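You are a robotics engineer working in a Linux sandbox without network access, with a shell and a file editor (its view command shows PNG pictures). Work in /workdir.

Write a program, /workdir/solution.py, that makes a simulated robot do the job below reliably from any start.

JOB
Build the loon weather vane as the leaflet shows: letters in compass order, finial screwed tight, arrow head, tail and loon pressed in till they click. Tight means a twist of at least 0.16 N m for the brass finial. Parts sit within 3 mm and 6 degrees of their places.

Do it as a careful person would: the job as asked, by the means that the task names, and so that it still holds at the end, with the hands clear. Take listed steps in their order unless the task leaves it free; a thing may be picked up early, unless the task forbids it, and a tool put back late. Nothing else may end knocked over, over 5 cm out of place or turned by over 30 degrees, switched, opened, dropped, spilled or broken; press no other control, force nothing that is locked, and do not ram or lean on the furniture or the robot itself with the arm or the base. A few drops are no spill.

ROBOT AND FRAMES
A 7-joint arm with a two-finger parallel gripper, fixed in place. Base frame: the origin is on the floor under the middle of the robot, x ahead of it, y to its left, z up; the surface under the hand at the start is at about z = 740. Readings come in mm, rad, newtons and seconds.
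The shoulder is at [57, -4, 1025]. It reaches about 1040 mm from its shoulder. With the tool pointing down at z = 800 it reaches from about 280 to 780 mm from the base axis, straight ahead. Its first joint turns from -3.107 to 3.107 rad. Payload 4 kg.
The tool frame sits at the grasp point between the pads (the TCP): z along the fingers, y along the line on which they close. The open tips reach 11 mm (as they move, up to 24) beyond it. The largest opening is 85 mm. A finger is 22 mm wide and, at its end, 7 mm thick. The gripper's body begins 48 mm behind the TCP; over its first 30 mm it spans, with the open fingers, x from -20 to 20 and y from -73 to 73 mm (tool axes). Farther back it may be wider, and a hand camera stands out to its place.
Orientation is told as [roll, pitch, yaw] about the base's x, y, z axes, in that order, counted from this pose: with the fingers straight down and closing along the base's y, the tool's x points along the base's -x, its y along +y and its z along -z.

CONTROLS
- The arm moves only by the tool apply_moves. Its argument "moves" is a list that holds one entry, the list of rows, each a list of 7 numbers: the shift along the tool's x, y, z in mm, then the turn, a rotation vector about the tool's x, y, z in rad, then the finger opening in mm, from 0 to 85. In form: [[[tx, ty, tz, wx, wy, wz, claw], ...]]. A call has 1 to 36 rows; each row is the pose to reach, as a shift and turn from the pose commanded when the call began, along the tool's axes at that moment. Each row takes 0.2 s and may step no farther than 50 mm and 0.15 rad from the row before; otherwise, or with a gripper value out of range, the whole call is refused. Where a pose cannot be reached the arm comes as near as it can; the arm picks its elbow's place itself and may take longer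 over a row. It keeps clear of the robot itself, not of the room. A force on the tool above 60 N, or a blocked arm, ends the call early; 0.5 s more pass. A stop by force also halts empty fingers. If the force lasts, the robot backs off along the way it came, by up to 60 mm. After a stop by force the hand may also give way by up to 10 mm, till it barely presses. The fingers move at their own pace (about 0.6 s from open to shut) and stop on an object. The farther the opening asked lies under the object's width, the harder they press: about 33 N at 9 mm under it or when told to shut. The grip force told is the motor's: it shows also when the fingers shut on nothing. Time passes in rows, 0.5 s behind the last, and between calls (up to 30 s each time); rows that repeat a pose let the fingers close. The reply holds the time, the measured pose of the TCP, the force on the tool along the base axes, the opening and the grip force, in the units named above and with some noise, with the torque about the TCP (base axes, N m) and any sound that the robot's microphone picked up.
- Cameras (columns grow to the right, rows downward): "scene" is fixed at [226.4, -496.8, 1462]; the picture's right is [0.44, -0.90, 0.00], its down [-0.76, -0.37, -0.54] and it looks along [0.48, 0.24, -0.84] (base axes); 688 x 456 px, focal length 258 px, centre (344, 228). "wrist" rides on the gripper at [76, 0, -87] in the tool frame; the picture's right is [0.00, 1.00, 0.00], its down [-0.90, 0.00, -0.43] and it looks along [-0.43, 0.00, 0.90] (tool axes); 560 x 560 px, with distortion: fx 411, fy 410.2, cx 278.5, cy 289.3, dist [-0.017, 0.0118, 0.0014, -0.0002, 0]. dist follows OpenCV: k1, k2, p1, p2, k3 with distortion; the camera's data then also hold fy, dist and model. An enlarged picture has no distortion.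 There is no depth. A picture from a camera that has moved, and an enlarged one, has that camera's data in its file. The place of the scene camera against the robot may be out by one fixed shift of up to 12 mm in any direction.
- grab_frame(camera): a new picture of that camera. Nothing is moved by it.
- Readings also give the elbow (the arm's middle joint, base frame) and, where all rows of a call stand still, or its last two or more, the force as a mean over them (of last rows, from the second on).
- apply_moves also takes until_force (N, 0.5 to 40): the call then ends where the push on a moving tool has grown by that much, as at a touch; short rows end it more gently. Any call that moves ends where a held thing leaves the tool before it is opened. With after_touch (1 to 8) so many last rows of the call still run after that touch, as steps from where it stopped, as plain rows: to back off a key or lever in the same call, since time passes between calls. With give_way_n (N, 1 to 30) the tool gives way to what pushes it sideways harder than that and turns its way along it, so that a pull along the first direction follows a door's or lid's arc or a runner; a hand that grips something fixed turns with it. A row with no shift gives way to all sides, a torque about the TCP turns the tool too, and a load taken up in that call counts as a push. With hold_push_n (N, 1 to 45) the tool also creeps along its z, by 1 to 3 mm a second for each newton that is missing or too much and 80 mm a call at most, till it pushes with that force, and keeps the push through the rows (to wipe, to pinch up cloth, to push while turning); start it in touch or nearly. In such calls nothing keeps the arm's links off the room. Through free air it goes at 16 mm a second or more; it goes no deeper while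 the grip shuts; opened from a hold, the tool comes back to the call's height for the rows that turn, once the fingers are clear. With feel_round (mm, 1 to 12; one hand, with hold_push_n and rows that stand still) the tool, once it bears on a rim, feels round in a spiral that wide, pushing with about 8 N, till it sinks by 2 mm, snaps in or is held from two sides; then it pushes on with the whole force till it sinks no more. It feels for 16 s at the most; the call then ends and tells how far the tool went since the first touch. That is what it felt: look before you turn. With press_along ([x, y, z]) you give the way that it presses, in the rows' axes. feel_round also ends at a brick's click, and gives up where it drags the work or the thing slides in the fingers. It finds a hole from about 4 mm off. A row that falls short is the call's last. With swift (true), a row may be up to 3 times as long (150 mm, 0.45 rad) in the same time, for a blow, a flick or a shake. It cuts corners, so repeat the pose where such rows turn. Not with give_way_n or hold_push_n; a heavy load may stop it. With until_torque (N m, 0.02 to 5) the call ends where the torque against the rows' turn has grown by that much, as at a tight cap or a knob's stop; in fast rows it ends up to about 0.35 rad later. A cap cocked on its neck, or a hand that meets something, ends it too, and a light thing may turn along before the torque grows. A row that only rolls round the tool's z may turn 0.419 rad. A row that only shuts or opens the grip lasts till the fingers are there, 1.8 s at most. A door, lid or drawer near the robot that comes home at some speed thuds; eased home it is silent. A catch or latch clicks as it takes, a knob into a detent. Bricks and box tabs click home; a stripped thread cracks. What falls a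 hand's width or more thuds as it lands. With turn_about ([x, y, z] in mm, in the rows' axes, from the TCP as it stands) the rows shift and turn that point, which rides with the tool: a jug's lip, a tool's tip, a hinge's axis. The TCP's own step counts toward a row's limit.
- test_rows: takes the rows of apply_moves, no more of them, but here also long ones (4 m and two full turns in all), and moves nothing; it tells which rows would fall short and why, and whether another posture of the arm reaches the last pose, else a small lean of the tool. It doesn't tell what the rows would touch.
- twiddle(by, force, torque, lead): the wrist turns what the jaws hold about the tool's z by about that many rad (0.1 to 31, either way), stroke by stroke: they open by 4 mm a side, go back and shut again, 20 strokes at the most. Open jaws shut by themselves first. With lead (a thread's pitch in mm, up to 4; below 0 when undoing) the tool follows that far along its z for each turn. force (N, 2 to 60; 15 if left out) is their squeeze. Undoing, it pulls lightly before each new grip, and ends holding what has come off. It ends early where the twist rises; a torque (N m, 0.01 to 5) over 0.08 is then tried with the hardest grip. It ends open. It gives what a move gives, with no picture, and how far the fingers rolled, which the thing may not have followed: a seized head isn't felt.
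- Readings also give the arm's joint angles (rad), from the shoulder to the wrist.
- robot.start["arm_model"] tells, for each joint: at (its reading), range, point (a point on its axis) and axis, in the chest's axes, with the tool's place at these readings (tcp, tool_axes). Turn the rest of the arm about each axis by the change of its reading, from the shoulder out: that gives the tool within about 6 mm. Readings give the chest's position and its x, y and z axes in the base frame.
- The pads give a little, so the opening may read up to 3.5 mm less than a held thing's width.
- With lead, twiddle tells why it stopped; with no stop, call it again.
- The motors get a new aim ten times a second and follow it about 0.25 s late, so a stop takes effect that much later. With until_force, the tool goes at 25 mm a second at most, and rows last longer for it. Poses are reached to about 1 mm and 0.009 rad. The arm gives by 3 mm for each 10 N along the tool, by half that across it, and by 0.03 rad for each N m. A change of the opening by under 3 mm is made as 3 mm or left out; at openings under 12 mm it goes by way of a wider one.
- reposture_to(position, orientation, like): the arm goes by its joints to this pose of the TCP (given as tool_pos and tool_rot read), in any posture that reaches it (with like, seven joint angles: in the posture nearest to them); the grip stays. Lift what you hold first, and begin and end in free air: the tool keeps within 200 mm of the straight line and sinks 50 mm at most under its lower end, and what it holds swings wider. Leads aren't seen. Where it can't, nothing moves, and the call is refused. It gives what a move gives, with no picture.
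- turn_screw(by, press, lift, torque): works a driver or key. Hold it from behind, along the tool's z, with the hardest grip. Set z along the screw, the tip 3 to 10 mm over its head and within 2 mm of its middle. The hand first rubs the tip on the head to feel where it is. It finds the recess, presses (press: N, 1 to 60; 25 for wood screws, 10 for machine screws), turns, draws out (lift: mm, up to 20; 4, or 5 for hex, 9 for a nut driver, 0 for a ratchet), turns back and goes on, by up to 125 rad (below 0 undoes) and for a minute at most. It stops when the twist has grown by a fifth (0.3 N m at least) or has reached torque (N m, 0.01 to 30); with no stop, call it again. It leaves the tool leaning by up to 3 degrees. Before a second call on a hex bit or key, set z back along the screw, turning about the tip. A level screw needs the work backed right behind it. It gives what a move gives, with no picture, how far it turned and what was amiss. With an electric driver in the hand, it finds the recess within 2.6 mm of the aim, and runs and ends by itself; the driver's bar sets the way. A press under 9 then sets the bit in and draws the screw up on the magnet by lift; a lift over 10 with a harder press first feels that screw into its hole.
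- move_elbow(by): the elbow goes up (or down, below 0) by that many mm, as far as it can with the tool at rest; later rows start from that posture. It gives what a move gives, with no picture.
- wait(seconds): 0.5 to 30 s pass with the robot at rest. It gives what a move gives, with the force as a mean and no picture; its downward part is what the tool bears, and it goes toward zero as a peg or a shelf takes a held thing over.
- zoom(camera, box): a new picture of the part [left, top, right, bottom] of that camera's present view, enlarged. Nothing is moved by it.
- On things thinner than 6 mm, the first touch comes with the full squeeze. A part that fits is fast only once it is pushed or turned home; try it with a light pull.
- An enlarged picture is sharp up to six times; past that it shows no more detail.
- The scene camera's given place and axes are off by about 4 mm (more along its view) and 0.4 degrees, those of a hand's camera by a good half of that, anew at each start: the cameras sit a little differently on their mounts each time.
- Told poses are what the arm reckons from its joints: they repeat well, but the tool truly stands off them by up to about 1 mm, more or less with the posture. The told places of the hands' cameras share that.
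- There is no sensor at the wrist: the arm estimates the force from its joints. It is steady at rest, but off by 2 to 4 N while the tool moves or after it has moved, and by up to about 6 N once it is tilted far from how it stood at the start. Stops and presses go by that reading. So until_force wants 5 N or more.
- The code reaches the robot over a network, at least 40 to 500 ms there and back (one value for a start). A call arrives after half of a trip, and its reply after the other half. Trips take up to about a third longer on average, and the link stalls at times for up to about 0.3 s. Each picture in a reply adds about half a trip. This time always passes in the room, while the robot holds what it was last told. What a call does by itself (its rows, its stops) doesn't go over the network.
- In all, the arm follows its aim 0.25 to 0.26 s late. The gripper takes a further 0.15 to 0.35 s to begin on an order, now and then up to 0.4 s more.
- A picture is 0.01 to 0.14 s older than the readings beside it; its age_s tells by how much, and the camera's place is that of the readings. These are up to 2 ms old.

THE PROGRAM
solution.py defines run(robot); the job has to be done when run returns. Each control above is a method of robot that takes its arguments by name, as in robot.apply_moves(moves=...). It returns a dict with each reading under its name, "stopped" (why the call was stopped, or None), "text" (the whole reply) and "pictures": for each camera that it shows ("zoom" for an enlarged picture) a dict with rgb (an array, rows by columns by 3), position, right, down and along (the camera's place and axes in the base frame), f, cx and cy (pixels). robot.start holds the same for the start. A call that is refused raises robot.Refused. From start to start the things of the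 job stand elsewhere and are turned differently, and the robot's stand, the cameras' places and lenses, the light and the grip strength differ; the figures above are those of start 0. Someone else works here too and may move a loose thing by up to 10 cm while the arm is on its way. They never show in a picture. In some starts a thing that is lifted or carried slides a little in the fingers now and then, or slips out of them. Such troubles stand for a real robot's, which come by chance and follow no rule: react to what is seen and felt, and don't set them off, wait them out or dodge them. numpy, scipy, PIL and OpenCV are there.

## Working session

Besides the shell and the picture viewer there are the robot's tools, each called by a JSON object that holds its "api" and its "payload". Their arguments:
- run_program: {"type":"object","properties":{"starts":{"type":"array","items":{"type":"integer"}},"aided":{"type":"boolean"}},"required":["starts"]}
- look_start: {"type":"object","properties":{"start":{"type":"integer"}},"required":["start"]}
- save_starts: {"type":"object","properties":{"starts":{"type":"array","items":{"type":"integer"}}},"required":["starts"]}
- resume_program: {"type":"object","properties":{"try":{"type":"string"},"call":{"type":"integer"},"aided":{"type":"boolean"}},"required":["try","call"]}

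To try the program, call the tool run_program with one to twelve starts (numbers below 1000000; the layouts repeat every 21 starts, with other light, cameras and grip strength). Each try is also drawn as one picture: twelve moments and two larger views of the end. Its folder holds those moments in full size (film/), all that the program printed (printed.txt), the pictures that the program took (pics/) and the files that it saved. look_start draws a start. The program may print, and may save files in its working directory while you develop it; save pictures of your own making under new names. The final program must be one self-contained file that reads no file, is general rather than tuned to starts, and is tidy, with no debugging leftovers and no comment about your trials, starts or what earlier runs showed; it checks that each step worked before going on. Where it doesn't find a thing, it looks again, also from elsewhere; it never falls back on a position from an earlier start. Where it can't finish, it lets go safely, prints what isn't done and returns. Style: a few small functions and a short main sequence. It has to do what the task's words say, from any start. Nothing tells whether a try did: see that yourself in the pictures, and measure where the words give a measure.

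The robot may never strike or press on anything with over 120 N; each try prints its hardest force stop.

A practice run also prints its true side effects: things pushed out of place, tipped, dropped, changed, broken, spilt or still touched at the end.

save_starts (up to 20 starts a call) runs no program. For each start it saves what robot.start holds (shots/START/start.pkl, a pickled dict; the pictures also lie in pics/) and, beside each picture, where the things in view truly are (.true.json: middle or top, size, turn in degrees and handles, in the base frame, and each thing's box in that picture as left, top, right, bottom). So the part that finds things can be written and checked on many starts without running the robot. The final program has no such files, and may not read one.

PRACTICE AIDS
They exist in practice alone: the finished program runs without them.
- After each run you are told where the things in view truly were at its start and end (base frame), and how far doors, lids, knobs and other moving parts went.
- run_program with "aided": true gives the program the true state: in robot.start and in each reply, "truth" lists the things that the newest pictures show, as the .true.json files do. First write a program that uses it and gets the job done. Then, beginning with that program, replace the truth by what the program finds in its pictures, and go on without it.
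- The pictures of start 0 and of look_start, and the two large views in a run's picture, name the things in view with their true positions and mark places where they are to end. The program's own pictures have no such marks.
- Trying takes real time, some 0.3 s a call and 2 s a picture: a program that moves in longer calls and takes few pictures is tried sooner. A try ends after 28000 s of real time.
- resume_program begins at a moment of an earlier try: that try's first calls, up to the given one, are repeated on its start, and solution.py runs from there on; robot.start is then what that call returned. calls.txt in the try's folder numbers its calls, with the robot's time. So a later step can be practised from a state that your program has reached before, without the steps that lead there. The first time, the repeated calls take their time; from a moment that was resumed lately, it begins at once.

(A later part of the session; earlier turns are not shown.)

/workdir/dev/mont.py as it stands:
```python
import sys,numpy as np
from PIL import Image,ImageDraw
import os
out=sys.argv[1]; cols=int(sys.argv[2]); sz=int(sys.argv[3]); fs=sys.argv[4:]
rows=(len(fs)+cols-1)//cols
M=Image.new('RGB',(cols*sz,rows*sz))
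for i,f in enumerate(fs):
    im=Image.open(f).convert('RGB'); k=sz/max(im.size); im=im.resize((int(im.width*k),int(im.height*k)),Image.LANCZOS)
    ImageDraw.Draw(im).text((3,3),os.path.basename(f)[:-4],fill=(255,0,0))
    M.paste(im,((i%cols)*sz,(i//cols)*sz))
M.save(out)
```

{"api": "run_program", "payload": {"starts": [2], "aided": true}}

```text
start 2: the program ran to its end; ended at 349 s after 197 calls; force stops 0; side effects: none; picture: runs/011_start2/film.png
truly, at the start (base frame, mm): weather vane mast middle [492.0, 305.0, 858.0], turned 98.0 degrees; large copper ball middle [326.0, 175.0, 765.0], turned 170.0 degrees; compass cross middle [604.0, 656.0, 750.0], turned 32.0 degrees; north letter middle [335.0, 475.0, 780.0], turned -90.0 degrees; east letter middle [335.0, 615.0, 780.0], turned -90.0 degrees; south letter middle [335.0, 405.0, 780.0], turned -90.0 degrees; west letter middle [335.0, 545.0, 781.0], turned -90.0 degrees; small copper ball middle [279.0, 19.0, 758.0], turned 119.0 degrees; long brass sleeve middle [335.0, -12.0, 761.0], turned -80.0 degrees; arrow shaft middle [590.0, 5.0, 754.0], turned 68.0 degrees; white bearing ring middle [358.0, 107.0, 744.0], turned -171.0 degrees; brass finial middle [271.0, 411.0, 754.0], turned 60.0 degrees; arrow head middle [468.0, -66.0, 777.0], turned -82.0 degrees; loon figure middle [452.0, 45.0, 804.0], turned -82.0 degrees; arrow tail middle [436.0, 158.0, 776.0], turned -82.0 degrees; letter holder middle [335.0, 510.0, 752.0], turned -90.0 degrees
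truly, at the end (base frame, mm): weather vane mast middle [492.0, 305.0, 858.0], turned 98.0 degrees; large copper ball middle [491.0, 305.0, 805.0], turned 7.0 degrees; compass cross middle [492.0, 305.0, 841.0], turned 98.0 degrees; north letter middle [456.0, 291.0, 760.0], turned -158.0 degrees; east letter middle [313.0, 68.0, 744.0], turned -52.0 degrees; south letter middle [399.0, 311.0, 751.0], turned 37.0 degrees; west letter middle [690.0, 232.0, 744.0], turned 9.0 degrees; small copper ball middle [492.0, 305.0, 869.0], turned 98.0 degrees; long brass sleeve middle [492.0, 305.0, 907.0], turned 128.0 degrees; arrow shaft middle [491.0, 305.0, 941.0], turned 8.0 degrees; white bearing ring middle [492.0, 305.0, 960.0], turned 127.0 degrees; brass finial middle [271.0, 411.0, 754.0], turned 60.0 degrees; arrow head middle [468.0, -66.0, 777.0], turned -82.0 degrees; loon figure middle [452.0, 45.0, 804.0], turned -82.0 degrees; arrow tail middle [436.0, 158.0, 776.0], turned -82.0 degrees; ornament holder middle [451.0, 51.0, 763.0], turned -82.0 degrees
force': 10} p=[361.4 104.8 767.4] F=[-0.6 -0.6  2.3] T=[ 0.17 -0.07  0.01] g=36.1/0.2 q=[ 0.27  0.62  0.03  2.17 -0.21  0.48  2.71]   
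#182 t=329 apply_m n=1  p=[360.1 105.8 766.2] F=[-2.4  0.   1.2] T=[ 0.13 -0.2   0.07] g=36.1/0.1 q=[ 0.27  0.62  0.03  2.17 -0.21  0.48  2.71]   
#183 t=330 apply_m n=1  p=[361.6 105.4 766.8] F=[-1.1  0.   1. ] T=[ 0.11 -0.09  0.1 ] g=36.1/0.1 q=[ 0.27  0.61  0.02  2.17 -0.21  0.47  2.72]   
#184 t=331 apply_m n=1  p=[360.9 104.4 766.2] F=[-2.4  0.6 -0.1] T=[ 0.02 -0.17  0.  ] g=36.1/0.1 q=[ 0.27  0.62  0.03  2.17 -0.21  0.48  2.71]   
#185 t=332 apply_m n=1  p=[360.7 105.4 766.5] F=[-1.8  0.4  1.4] T=[ 0.02 -0.16  0.02] g=36.1/0.1 q=[ 0.27  0.62  0.02  2.17 -0.21  0.48  2.71]   
#186 t=333 apply_m n=2  p=[360.7 105.3 766.5] F=[-2.8  0.2  1.3] T=[ 0.05 -0.31 -0.03] g=21.3/26.2 q=[ 0.27  0.62  0.02  2.17 -0.2   0.48  2.72]   
#187 t=335 apply_m n=3  p=[360.5 105.2 801.7] F=[-2.1  0.6  0.3] T=[ 0.09 -0.14 -0.1 ] g=21.3/26.7 q=[ 0.28  0.53  0.04  2.15 -0.17  0.59  2.68]   
  fit052 ring q=0.90 d=[-0.14  0.    0.2 ] w=[-0.   -0.13  0.  ] at=[358.3  105.98 779.48] yaw=159.4 true=[357.0, 106.0, 780.0] -171.0 0
#189 t=340 apply_m n=22  p=[ 492.7  301.  1017.3] F=[-2.8 -0.2  1.4] T=[ 0.22 -0.26 -0.2 ] g=21.3/27.2 q=[ 0.61  0.5   0.15  1.31 -0.22  1.29  1.28]   
  fit053 mast q=0.63 d=[ 0.12 -0.32 -0.  ] w=[ 0.   -0.   -0.11] at=[492.5 304.1 858.5] yaw=98.2 true=[492.0, 305.0, 858.0] 98.0 0
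  fit054 ring q=0.86 d=[-0.08  0.01  0.16] w=[-0.  -0.1  0. ] at=[492.43 303.49 994.94] yaw=97.9 true=[492.0, 304.0, 995.0] 127.0 1
#192 t=342 apply_m n=1  p=[ 493.3  301.4 1007.3] F=[-1.1  1.7  1.4] T=[-0.25 -0.1  -0.02] g=21.3/27.3 q=[ 0.62  0.51  0.15  1.32 -0.21  1.28  1.29]   
#193 t=343 apply_m n=1  p=[ 492.6  301.6 1007.5] F=[-1.9  0.2  0.7] T=[ 0.01 -0.2  -0.04] g=21.3/27.2 q=[ 0.62  0.51  0.15  1.32 -0.21  1.28  1.28]   
#194 t=346 apply_m n=10 {'until_force': 8} p=[492.8 302.  981.6] F=[-2.3 -0.3  4. ] T=[ 0.03 -0.18  0.08] g=21.3/26.6 q=[ 0.61  0.53  0.14  1.37 -0.22  1.21  1.29]   
#195 t=347 apply_m n=2  p=[492.8 302.  980.8] F=[-2.8  0.5  0.3] T=[ 0.02 -0.27  0.01] g=29.3/0.1 q=[ 0.61  0.53  0.14  1.37 -0.22  1.2   1.3 ]   
#196 t=348 apply_m n=3  p=[ 494.1  296.3 1021.1] F=[-2.6  0.1 -1.2] T=[ 0.3  -0.32  0.03] g=29.3/0.0 q=[ 0.6   0.5   0.14  1.29 -0.21  1.31  1.28]   
  fit055 ring q=0.91 d=[0.12 0.07 0.88] w=[-0.05 -0.09  0.2 ] at=[492.6  304.34 960.09] yaw=98.6 true=[492.0, 305.0, 960.0] 127.0 0
LEFT ring -0.27689195857999493
```

```bash
cd /workdir && grep -E "fit0|PLAN|LEFT|until_force': 8" runs/011_start2/printed.txt | cut -c1-210 | sed 's/ q=\[.*\] / /' | head -60; python dev/mont.py v/m.png 6 320 $(ls runs/011_start2/f0*.jpg | sed -n 2,25p)
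```

```text
  fit001 other q=0.93 d=[ 1.07  0.27 -1.34] w=[ 0.  0. -0.] at=[ 172.07  427.27 1050.22] yaw=180.0 
PLAN large ball cost=0.87 at=[-7.66  0.   30.64] lean=56 qpick=[ 1.07  1.07  1.64  0.5   1.36 -2.9 ] qplace=[ 0.11  1.03  1.51 -1.    1.24  2.53] cpu=1.5
  fit002 large ball q=0.99 d=[0.46 0.68 0.  ] w=[-0. -0.  0.] at=[326.46 175.68 765.5 ] yaw=-85.0 true=[326.0, 175.0, 765.0] 170.0 0
  fit003 large ball q=0.98 d=[ 0.03  0.11 -0.01] w=[ 0.01 -0.06  0.02] at=[326.22 174.88 800.22] yaw=-85.2 true=[326.0, 175.0, 800.0] 170.0 0
  fit004 mast q=0.59 d=[-0.23 -0.28 -0.  ] w=[-0.    0.    0.05] at=[491.77 304.72 858.5 ] yaw=98.1 true=[492.0, 305.0, 858.0] 98.0 0
  fit005 large ball q=0.47 d=[ 2.21 -0.03 -1.08] w=[-0.    0.09 -0.  ] at=[ 491.87  305.37 1016.77] yaw=112.9 true=[491.0, 306.0, 1017.0] 6.0 16
#23 t=54 apply_m n=36 {'until_force': 8} p=[494.4 298.6 854. ] F=[-2.4  1.  -2.8] T=[0.04 0.17 0.02] g=50.9/25.3 stopped in row 34: the force on the tool changed by
  fit006 large ball q=0.11 d=[ 0.09  0.05 -4.14] w=[-0.02  0.01  0.01] at=[491.43 306.04 847.2 ] yaw=113.1 true=[490.0, 305.0, 805.0] 7.0 0
LEFT large ball 45.765605517130325
PLAN cross cost=1.00 at=[73.32 -0.   28.39] lean=24 qpick=[ 0.97  1.16  0.88  0.25  0.73 -0.57] qplace=[ 0.23  0.63  1.72 -0.58  0.84  1.89] cpu=0.4
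  fit007 cross q=0.91 d=[1.06 0.17 0.  ] w=[ 0.    0.   -0.38] at=[605.06 656.17 750.  ] yaw=-148.4 true=[604.0, 656.0, 750.0] 32.0 0
  fit008 cross q=0.72 d=[-1.81  0.06 -0.23] w=[ 0.01  0.07 -0.03] at=[603.73 654.66 782.39] yaw=-148.7 true=[604.0, 655.0, 783.0] 31.0 0
  fit009 mast q=0.76 d=[-0.28  2.14 -0.  ] w=[0.   0.   0.12] at=[491.49 306.86 858.5 ] yaw=98.2 true=[492.0, 305.0, 858.0] 98.0 0
  fit010 cross q=0.73 d=[-0.03  0.   -0.08] w=[-0.01  0.1   0.01] at=[491.83 304.56 998.4 ] yaw=-81.9 true=[491.0, 306.0, 1000.0] 98.0 0
#42 t=86 apply_m n=31 {'until_force': 8} p=[502.2 236.1 993. ] F=[-2.   1.2 -1.2] T=[-0.33 -0.18  0.01] g=9.9/26.5 stopped in row 6: the force on the tool changed b
  fit011 cross q=0.16 d=[-0.04  0.1  -0.96] w=[-0.43 -0.03  2.87] at=[492.04 307.53 972.63] yaw=-79.0 true=[492.0, 305.0, 841.0] 101.0 0
LEFT cross 132.23288981098767
PLAN W cost=0.43 at=[ 1.16 -0.   36.26] lean=8 qpick=[ 1.07  0.87  1.35 -0.09  0.8   0.56] qplace=[ 0.58  0.69  0.96  0.06  1.36 -0.4 ] cpu=0.1
  fit012 W q=0.84 d=[ 0.67  0.07 -0.  ] w=[0.   0.   0.34] at=[335.67 545.07 780.85] yaw=-89.7 true=[335.0, 545.0, 781.0] -90.0 0
  fit013 W q=0.93 d=[-0.35 -0.06 -0.03] w=[-0.01  0.36 -0.  ] at=[336.05 545.22 815.83] yaw=-89.6 true=[336.0, 546.0, 816.0] -90.0 0
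  fit014 cross q=0.33 d=[-0.1  -0.54 -0.01] w=[-0.61 -0.72  0.55] at=[491.94 306.98 972.62] yaw=-78.4 true=[492.0, 305.0, 841.0] 101.0 0
  fit015 cross q=0.20 d=[ 0.03 -0.12  0.  ] w=[-0.   -0.   -0.02] at=[491.97 306.87 972.62] yaw=-78.5 true=[492.0, 305.0, 841.0] 101.0 0
  fit016 W q=0.90 d=[-0.1  -0.05  0.18] w=[-0.01 -0.02 -0.01] at=[ 587.7   325.43 1024.83] yaw=-169.1 true=[587.0, 326.0, 1026.0] -169.0 1
#61 t=112 apply_m n=7 {'until_force': 8} p=[ 586.6  327.  1018.4] F=[-1.5  0.1  1.1] T=[ 0.03 -0.14  0.06] g=8.0/26.7   
  fit017 W q=0.32 d=[ 0.   -0.05 -1.27] w=[-0.01 -0.02 -2.79] at=[587.59 327.05 997.67] yaw=-171.4 true=[690.0, 232.0, 744.0] 9.0 91
LEFT W -1.474854517226163
PLAN S cost=0.35 at=[ 0.    0.   34.96] lean=0 qpick=[ 0.97  0.72  1.68 -0.    0.74 -2.55] qplace=[ 0.79  0.68  0.98  0.02  1.48 -2.16] cpu=0.2
  fit018 S q=0.91 d=[ 0.47  0.   -0.  ] w=[0.   0.   0.46] at=[335.47 405.   780.5 ] yaw=-89.5 true=[335.0, 405.0, 780.0] -90.0 0
  fit019 S q=0.80 d=[-0.12 -0.02  1.06] w=[-0.    0.98  0.  ] at=[335.39 404.73 814.44] yaw=-89.6 true=[335.0, 405.0, 815.0] -90.0 0
  fit020 cross q=0.28 d=[ 1.32  1.09 -0.01] w=[-0.33  0.07 -4.15] at=[493.29 307.95 972.61] yaw=-82.6 true=[491.0, 305.0, 841.0] 97.0 0
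  fit021 cross q=0.00 d=[-0.01 -0.   -0.  ] w=[-0. -0.  0.] at=[493.28 307.95 972.61] yaw=-82.6 true=[491.0, 305.0, 841.0] 97.0 0
  fit022 S q=0.93 d=[-0.53 -0.06 -0.5 ] w=[-0.01 -0.69 -0.  ] at=[ 472.61  403.72 1023.74] yaw=-78.1 true=[472.0, 403.0, 1024.0] -78.0 1
#78 t=137 apply_m n=7 {'until_force': 8} p=[ 480.3  405.4 1015.2] F=[-2.4  0.9  0.2] T=[-0.02 -0.17  0.18] g=7.2/27.0   
  fit023 S q=0.09 d=[ 0.16 -0.02 -1.38] w=[ 0.01  0.05 -5.35] at=[480.71 405.44 994.26] yaw=-88.2 true=[399.0, 311.0, 751.0] 37.0 81
LEFT S -1.401017091513495
PLAN E cost=0.35 at=[-0.   -0.   34.96] lean=0 qpick=[1.15 1.11 0.8  0.   1.23 0.42] qplace=[ 0.74  0.36  1.51  0.02  1.28 -0.62] cpu=0.1
  fit024 E q=0.81 d=[ 1.09 -0.26 -0.  ] w=[-0.    0.   -0.13] at=[336.09 614.74 780.5 ] yaw=-90.1 true=[335.0, 615.0, 780.0] -90.0 0
  fit025 E q=0.72 d=[ 0.1  -0.07 -0.14] w=[-0.02  0.73 -0.01] at=[336.13 613.97 813.44] yaw=-90.0 true=[336.0, 615.0, 814.0] -90.0 0
  fit026 cross q=0.20 d=[-2.27 -0.32  0.01] w=[-0.38  0.52  0.34] at=[491.01 307.64 972.62] yaw=-82.3 true=[492.0, 305.0, 841.0] 98.0 0
  fit027 cross q=0.04 d=[-0.05 -0.02  0.03] w=[-0.    0.01  0.  ] at=[490.96 307.61 972.65] yaw=-82.3 true=[492.0, 305.0, 841.0] 98.0 0
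  fit028 E q=0.77 d=[-0.01 -0.05 -0.08] w=[-0.01 -0.2  -0.01] at=[ 395.11  294.81 1024.12] yaw=-172.9 true=[396.0, 296.0, 1024.0] -173.0 1
#97 t=166 apply_m n=7 {'until_force': 8} p=[ 394.3  295.6 1017.7] F=[-1.7 -0.2 -0.6] T=[ 0.32 -0.15  0.07] g=7.2/26.7   
  fit029 E q=0.16 d=[-0.02 -0.02  1.98] w=[ 0.01 -0.    4.2 ] at=[ 393.87  295.05 1000.11] yaw=-168.3 true=[316.0, 69.0, 744.0] -53.0 91
LEFT E -1.2499668865440299
PLAN N cost=0.35 at=[-0.   -0.   34.96] lean=0 qpick=[1.05 0.82 1.45 0.   0.87 0.52] qplace=[0.46 0.47 1.33 0.02 1.35 1.24] cpu=0.1
  fit030 N q=0.88 d=[ 0.47 -1.38  0.  ] w=[ 0.   -0.   -0.28] at=[335.47 473.62 780.5 ] yaw=-90.3 true=[335.0, 474.0, 780.0] -90.0 0
  fit031 N q=0.93 d=[ 0.59 -0.06 -0.02] w=[-0.   0.5  0. ] at=[335.09 473.51 815.42] yaw=-90.3 true=[335.0, 474.0, 816.0] -90.0 0
  fit032 cross q=0.30 d=[ 2.55 -2.03 -0.01] w=[-0.85  0.81  0.81] at=[493.5  305.59 972.64] yaw=-81.4 true=[492.0, 305.0, 841.0] 98.0 0
  fit033 cross q=0.08 d=[ 0.03  0.01 -0.  ] w=[0.   0.   0.01] at=[493.54 305.6  972.64] yaw=-81.4 true=[492.0, 305.0, 841.0] 98.0 0
  fit034 N q=0.92 d=[-0.17 -0.09  0.23] w=[-0.03 -0.    0.  ] at=[ 505.22  211.02 1027.51] yaw=-82.1 true=[505.0, 212.0, 1028.0] -82.0 2
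#116 t=192 apply_m n=7 {'until_force': 8} p=[ 509.1  210.5 1019.6] F=[-1.9 -1.8 -0.9] T=[ 0.31 -0.23  0.06] g=7.6/26.5   
  fit035 N q=0.09 d=[ 0.02 -0.03  1.7 ] w=[ 0.02  0.02 -2.68] at=[ 508.81  209.51 1003.12] yaw=-83.9 true=[456.0, 291.0, 760.0] -158.0 90
LEFT N -1.5233368213174572
PLAN small ball cost=inf at=[-4.74  0.   28.11] lean=24 qpick=[-0.33  0.64  2.35 -0.57  0.54  2.95] qplace=[ 0.38  0.62  1.66 -0.56  0.84  1.71] cpu=1.0
  fit036 small ball q=0.98 d=[-0.09 -0.22  0.  ] w=[0. 0. 0.] at=[278.91  18.78 757.5 ] yaw=119.0 true=[279.0, 19.0, 758.0] 119.0 0
  fit037 small ball q=0.99 d=[-0.12  0.01 -0.68] w=[0.   0.03 0.  ] at=[278.86  18.37 792.47] yaw=118.8 true=[279.0, 19.0, 792.0] 119.0 0
  fit038 mast q=0.63 d=[ 0.5  -2.74 -0.  ] w=[ 0.    0.   -0.11] at=[491.99 304.12 858.5 ] yaw=98.1 true=[492.0, 305.0, 858.0] 98.0 0
  fit039 small ball q=0.98 d=[ 0.13 -0.   -0.15] w=[0.   0.08 0.  ] at=[ 491.36  307.75 1005.95] yaw=98.4 true=[491.0, 308.0, 1005.0] 99.0 0
#132 t=222 apply_m n=27 {'until_force': 8} p=[492.9 300.6 879.4] F=[-3.1 -1.3  5.2] T=[ 0.02 -0.03 -0.04] g=35.7/27.1   
  fit040 small ball q=0.83 d=[ 0.22 -0.13  0.  ] w=[-0.03 -0.07  0.39] at=[492.54 304.8  869.28] yaw=98.4 true=[492.0, 305.0, 869.0] 98.0 0
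```

View /workdir/v/m.png

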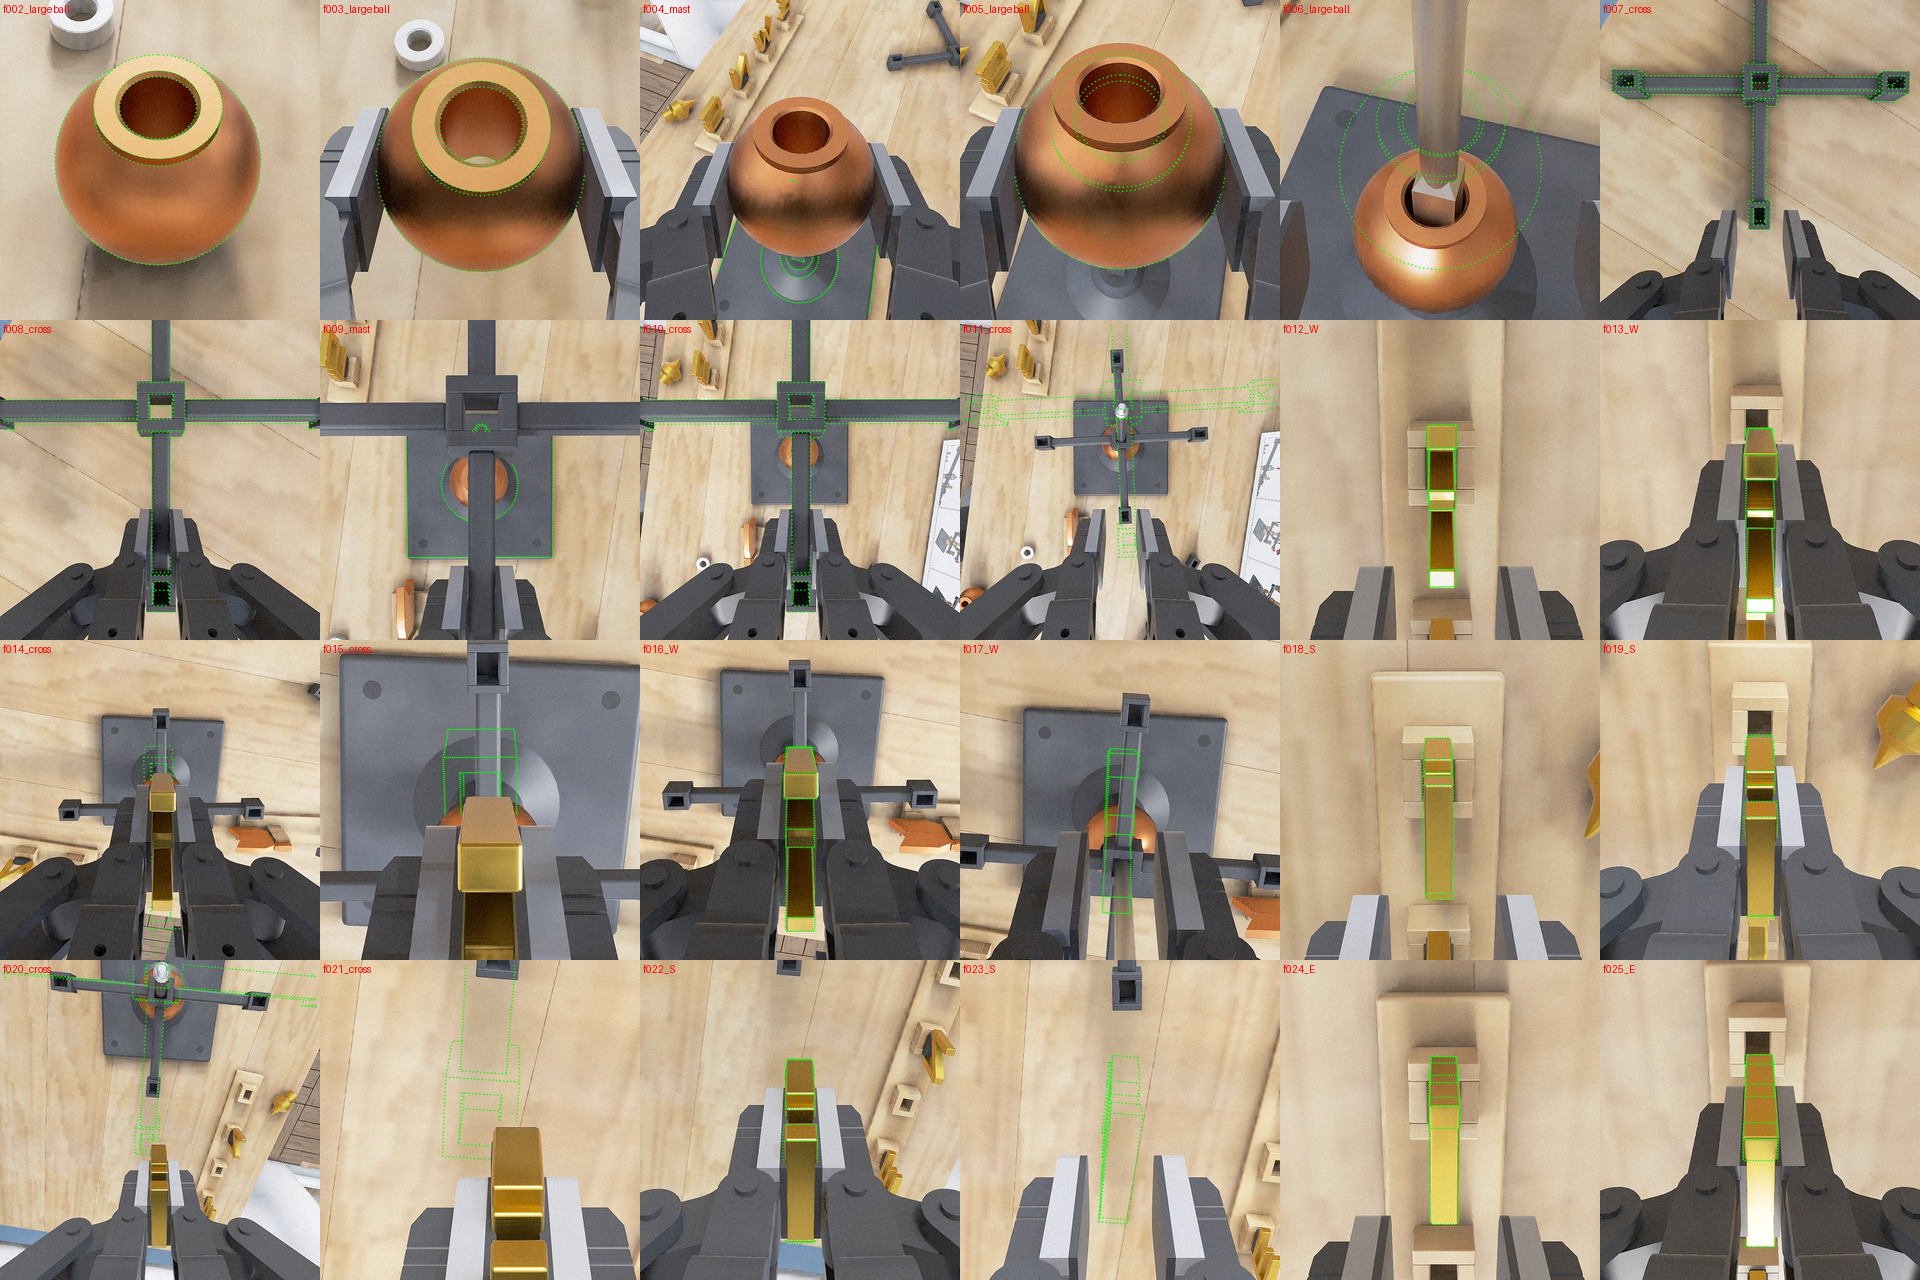

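```bash
cd /workdir && sed -n '5,36p' runs/011_start2/printed.txt | cut -c1-330 | sed 's/ q=\[[^]]*\]//' ; grep -E "^#(5[89]|6[0-4]) " runs/011_start2/printed.txt | cut -c1-400; grep -E "fit0[345]|PLAN|LEFT|until_force': 8" runs/011_start2/printed.txt | cut -c1-210 | sed 's/ q=\[.*\] / /' | tail -25; python dev/mont.py v/m.png 6 320 $(ls runs/011_start2/f0*.jpg | sed -n 37,54p)
```

```text
PLAN large ball cost=0.87 at=[-7.66  0.   30.64] lean=56 qpick=[ 1.07  1.07  1.64  0.5   1.36 -2.9 ] qplace=[ 0.11  1.03  1.51 -1.    1.24  2.53] cpu=1.5
#5 t=16 apply_m n=27  p=[320.  243.8 812.5] F=[-3.4 -3.5  1.9] T=[ 0.6  -0.21  0.51] g=67.3/0.0   
#6 t=19 repostu n=0  p=[319.6 244.5 812.5] F=[-3.5 -0.8  1.3] T=[ 0.46 -0.3   0.32] g=67.3/0.2   
  fit002 large ball q=0.99 d=[0.46 0.68 0.  ] w=[-0. -0.  0.] at=[326.46 175.68 765.5 ] yaw=-85.0 true=[326.0, 175.0, 765.0] 170.0 0
#8 t=20 apply_m n=1  p=[324.1 212.3 790.3] F=[-3.4 -1.7  1.9] T=[ 0.38 -0.12  0.63] g=67.3/0.2   
#9 t=22 apply_m n=1 {'until_force': 10} p=[324.9 183.1 770.2] F=[-3.5 -0.8  1.2] T=[ 0.4  -0.2   0.47] g=67.3/0.2   
#10 t=23 apply_m n=1  p=[326.2 184.2 770.7] F=[-3.3 -3.3  1.9] T=[ 0.64 -0.27  0.52] g=67.3/0.1   
#11 t=24 apply_m n=1  p=[325.9 183.1 770.3] F=[-2.4 -1.9  2.7] T=[ 0.62 -0.14  0.43] g=67.3/0.1   
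#12 t=26 apply_m n=2  p=[325.9 183.3 770.7] F=[-1.1 -1.9  1.1] T=[0.35 0.06 0.39] g=51.7/27.0   
#13 t=28 apply_m n=3  p=[325.7 182.5 805.4] F=[-3.4 -2.5  0.6] T=[ 0.61 -0.37  0.4 ] g=51.7/26.0   
  fit003 large ball q=0.98 d=[ 0.03  0.11 -0.01] w=[ 0.01 -0.06  0.02] at=[326.22 174.88 800.22] yaw=-85.2 true=[326.0, 175.0, 800.0] 170.0 0
#15 t=36 apply_m n=36  p=[ 385.8  295.6 1006.5] F=[-1.4  0.1 -1.2] T=[ 0.21  0.06 -0.34] g=51.7/26.0   
#16 t=39 apply_m n=10  p=[ 494.8  298.4 1019.8] F=[-0.9  1.3 -0.9] T=[ 0.02  0.04 -0.02] g=51.7/26.7   
#17 t=43 repostu n=0  p=[ 494.9  298.  1019.5] F=[ 0.   0.7 -1.2] T=[ 0.1   0.32 -0.13] g=50.9/25.7   
  fit004 mast q=0.59 d=[-0.23 -0.28 -0.  ] w=[-0.    0.    0.05] at=[491.77 304.72 858.5 ] yaw=98.1 true=[492.0, 305.0, 858.0] 98.0 0
  fit005 large ball q=0.47 d=[ 2.21 -0.03 -1.08] w=[-0.    0.09 -0.  ] at=[ 491.87  305.37 1016.77] yaw=112.9 true=[491.0, 306.0, 1017.0] 6.0 16
#20 t=44 apply_m n=1  p=[ 494.6  296.7 1009.5] F=[-0.4  1.8 -1.5] T=[ 0.11  0.27 -0.12] g=50.9/25.6   
#21 t=45 apply_m n=1  p=[ 494.9  298.  1009.5] F=[-0.3  2.3  0.3] T=[-0.16  0.11 -0.07] g=50.9/25.3   
#22 t=46 apply_m n=1  p=[ 494.7  297.  1009.3] F=[-1.1  2.4 -0.7] T=[-0.16  0.18 -0.16] g=50.9/26.2   
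#23 t=54 apply_m n=36 {'until_force': 8} p=[494.4 298.6 854. ] F=[-2.4  1.  -2.8] T=[0.04 0.17 0.02] g=50.9/25.3 stopped in row 34: the force on the tool changed by as much as was asked; the commanded pose now lies on the row's line, as far along as the tool got  {'stopped in row 34'
#24 t=55 apply_m n=2  p=[495.3 297.6 855.5] F=[-1.5  0.7  0.9] T=[-0.12  0.02 -0.19] g=58.9/0.1   
#25 t=56 apply_m n=3  p=[508.3 266.9 878.2] F=[-0.5  2.1 -0.4] T=[-0.01  0.27 -0.05] g=58.9/0.1   
  fit006 large ball q=0.11 d=[ 0.09  0.05 -4.14] w=[-0.02  0.01  0.01] at=[491.43 306.04 847.2 ] yaw=113.1 true=[490.0, 305.0, 805.0] 7.0 0
LEFT large ball 45.765605517130325
PLAN cross cost=1.00 at=[73.32 -0.   28.39] lean=24 qpick=[ 0.97  1.16  0.88  0.25  0.73 -0.57] qplace=[ 0.23  0.63  1.72 -0.58  0.84  1.89] cpu=0.4
#27 t=65 apply_m n=33  p=[516.6 601.6 836.9] F=[-0.9 -0.6  1.1] T=[ 0.17 -0.04  0.05] g=23.9/0.0   
  fit007 cross q=0.91 d=[1.06 0.17 0.  ] w=[ 0.    0.   -0.38] at=[605.06 656.17 750.  ] yaw=-148.4 true=[604.0, 656.0, 750.0] 32.0 0
#29 t=67 apply_m n=1  p=[529.5 610.8 801.2] F=[-1.3 -0.9  0.5] T=[ 0.15 -0.04  0.12] g=23.9/0.0   
#30 t=69 apply_m n=1 {'until_force': 10} p=[543.2 617.  768.1] F=[-3.7 -0.4  1.2] T=[ 0.09 -0.36 -0.04] g=23.9/0.0   
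#31 t=70 apply_m n=1  p=[542.4 617.4 768. ] F=[-1.5 -1.1 -0.3] T=[ 0.16 -0.13 -0.03] g=23.9/0.0   
#32 t=72 apply_m n=2  p=[542.2 617.5 769.1] F=[-1.1  0.2  2.4] T=[-0.01  0.05 -0.09] g=9.9/26.8   
#33 t=73 apply_m n=3  p=[542.2 617.3 802.3] F=[-1.2 -1.3 -1.1] T=[ 0.15 -0.19  0.1 ] g=9.9/26.9   
#58 t=108 apply_m n=1  p=[ 587.3  326.8 1037.6] F=[-2.  -0.3  0.6] T=[-0.1  -0.19  0.06] g=8.0/27.7 q=[ 0.83  0.72  0.58  0.92 -0.33  1.45 -0.18]   
#59 t=109 apply_m n=1  p=[ 585.9  326.9 1039. ] F=[-2.8 -0.6  0.6] T=[ 0.1  -0.33 -0.06] g=8.0/26.8 q=[ 0.83  0.71  0.58  0.92 -0.33  1.45 -0.17]   
#60 t=110 apply_m n=1  p=[ 587.3  326.9 1037. ] F=[-2.6  0.1  0.1] T=[-0.11 -0.35 -0.01] g=8.0/27.0 q=[ 0.83  0.72  0.58  0.91 -0.33  1.46 -0.18]   
#61 t=112 apply_m n=7 {'until_force': 8} p=[ 586.6  327.  1018.4] F=[-1.5  0.1  1.1] T=[ 0.03 -0.14  0.06] g=8.0/26.7 q=[ 0.85  0.72  0.6   0.98 -0.35  1.4  -0.16]   
#62 t=113 apply_m n=2  p=[ 586.4  327.1 1017.9] F=[-1.8  0.4  1.2] T=[ 0.01 -0.18  0.06] g=16.3/0.0 q=[ 0.85  0.72  0.6   0.98 -0.35  1.4  -0.16]   {'heard': 'thud, thud'}
#63 t=114 apply_m n=3  p=[ 580.6  325.9 1058.7] F=[-2.   0.4 -0.6] T=[ 0.06 -0.35 -0.05] g=16.3/0.1 q=[ 0.84  0.7   0.6   0.89 -0.33  1.5  -0.18]   
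LEFT small ball 0.7566239247584008
PLAN sleeve cost=inf at=[-6.83  0.   36.9 ] lean=32 qpick=[ 0.42  0.72  2.14  0.57  0.78 -2.85] qplace=[ 0.29  0.57  1.66 -0.7   0.95  1.86] cpu=1.6
  fit041 sleeve q=0.99 d=[ 0.56 -0.05  0.  ] w=[-0. -0. -0.] at=[335.56 -12.05 760.5 ] yaw=-110.0 true=[335.0, -12.0, 761.0] -80.0 0
  fit042 sleeve q=0.94 d=[0.19 0.   0.16] w=[-0.   -0.03 -0.  ] at=[334.93 -12.47 795.56] yaw=-110.0 true=[335.0, -13.0, 796.0] -80.0 0
  fit043 mast q=0.79 d=[0.46 0.54 0.  ] w=[ 0.   -0.   -0.03] at=[492.45 304.66 858.5 ] yaw=98.0 true=[492.0, 305.0, 858.0] 98.0 0
  fit044 sleeve q=0.96 d=[ 0.17  0.02 -0.17] w=[0.   0.09 0.  ] at=[ 491.99  303.96 1009.03] yaw=98.0 true=[491.0, 304.0, 1009.0] 128.0 0
#152 t=264 apply_m n=20 {'until_force': 8} p=[493.5 297.8 923.2] F=[-3.6  0.1  5.1] T=[-0.15  0.13  0.17] g=19.4/26.3   
  fit045 sleeve q=0.87 d=[-0.13  0.01 -0.41] w=[-0.01 -0.05 -0.12] at=[492.4  304.91 906.5 ] yaw=98.0 true=[492.0, 305.0, 907.0] 128.0 0
LEFT sleeve 0.3974495034312895
PLAN shaft cost=2.14 at=[-29.    -0.    25.97] lean=0 qpick=[-0.04  0.83  1.58 -0.    0.73 -1.91] qplace=[ 0.64  0.54  1.44 -0.    1.16  2.64] cpu=7.1
  fit046 shaft q=0.95 d=[-0.13  0.49  0.  ] w=[ 0.   -0.    0.31] at=[589.87   5.49 754.  ] yaw=68.3 true=[590.0, 5.0, 754.0] 68.0 0
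  fit047 shaft q=0.88 d=[-0.44  0.02  0.65] w=[ 0.   -0.53  0.06] at=[589.83   6.19 788.89] yaw=68.4 true=[590.0, 6.0, 790.0] 68.0 0
  fit048 mast q=0.79 d=[-0.06 -0.24 -0.  ] w=[-0.    0.    0.25] at=[492.39 304.42 858.5 ] yaw=98.3 true=[492.0, 305.0, 858.0] 98.0 0
  fit049 shaft q=0.84 d=[-0.16 -0.06  0.03] w=[-0.    0.12 -0.02] at=[ 493.02  304.32 1002.26] yaw=8.0 true=[492.0, 305.0, 1003.0] 8.0 1
#174 t=316 apply_m n=12 {'until_force': 8} p=[462.9 300.7 953. ] F=[-2.6 -0.4  1.8] T=[ 0.17 -0.34  0.24] g=8.0/27.0   
  fit050 shaft q=0.91 d=[-0.42 -0.2   1.77] w=[-0.07  0.66 -0.03] at=[492.09 304.61 942.54] yaw=7.9 true=[491.0, 305.0, 941.0] 8.0 0
LEFT shaft -0.2935430680515765
PLAN ring cost=inf at=[-2.76  0.   26.58] lean=8 qpick=[ 0.26  0.62  2.17 -0.18  0.47  2.68] qplace=[ 0.53  0.53  1.37 -0.14  1.2   1.23] cpu=0.9
  fit051 ring q=0.83 d=[ 0.41 -0.85  0.  ] w=[-0. -0. -0.] at=[358.41 106.15 744.5 ] yaw=159.0 true=[358.0, 107.0, 744.0] -171.0 0
  fit052 ring q=0.90 d=[-0.14  0.    0.2 ] w=[-0.   -0.13  0.  ] at=[358.3  105.98 779.48] yaw=159.4 true=[357.0, 106.0, 780.0] -171.0 0
  fit053 mast q=0.63 d=[ 0.12 -0.32 -0.  ] w=[ 0.   -0.   -0.11] at=[492.5 304.1 858.5] yaw=98.2 true=[492.0, 305.0, 858.0] 98.0 0
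  fit054 ring q=0.86 d=[-0.08  0.01  0.16] w=[-0.  -0.1  0. ] at=[492.43 303.49 994.94] yaw=97.9 true=[492.0, 304.0, 995.0] 127.0 1
#194 t=346 apply_m n=10 {'until_force': 8} p=[492.8 302.  981.6] F=[-2.3 -0.3  4. ] T=[ 0.03 -0.18  0.08] g=21.3/26.6   
  fit055 ring q=0.91 d=[0.12 0.07 0.88] w=[-0.05 -0.09  0.2 ] at=[492.6  304.34 960.09] yaw=98.6 true=[492.0, 305.0, 960.0] 127.0 0
LEFT ring -0.27689195857999493
```

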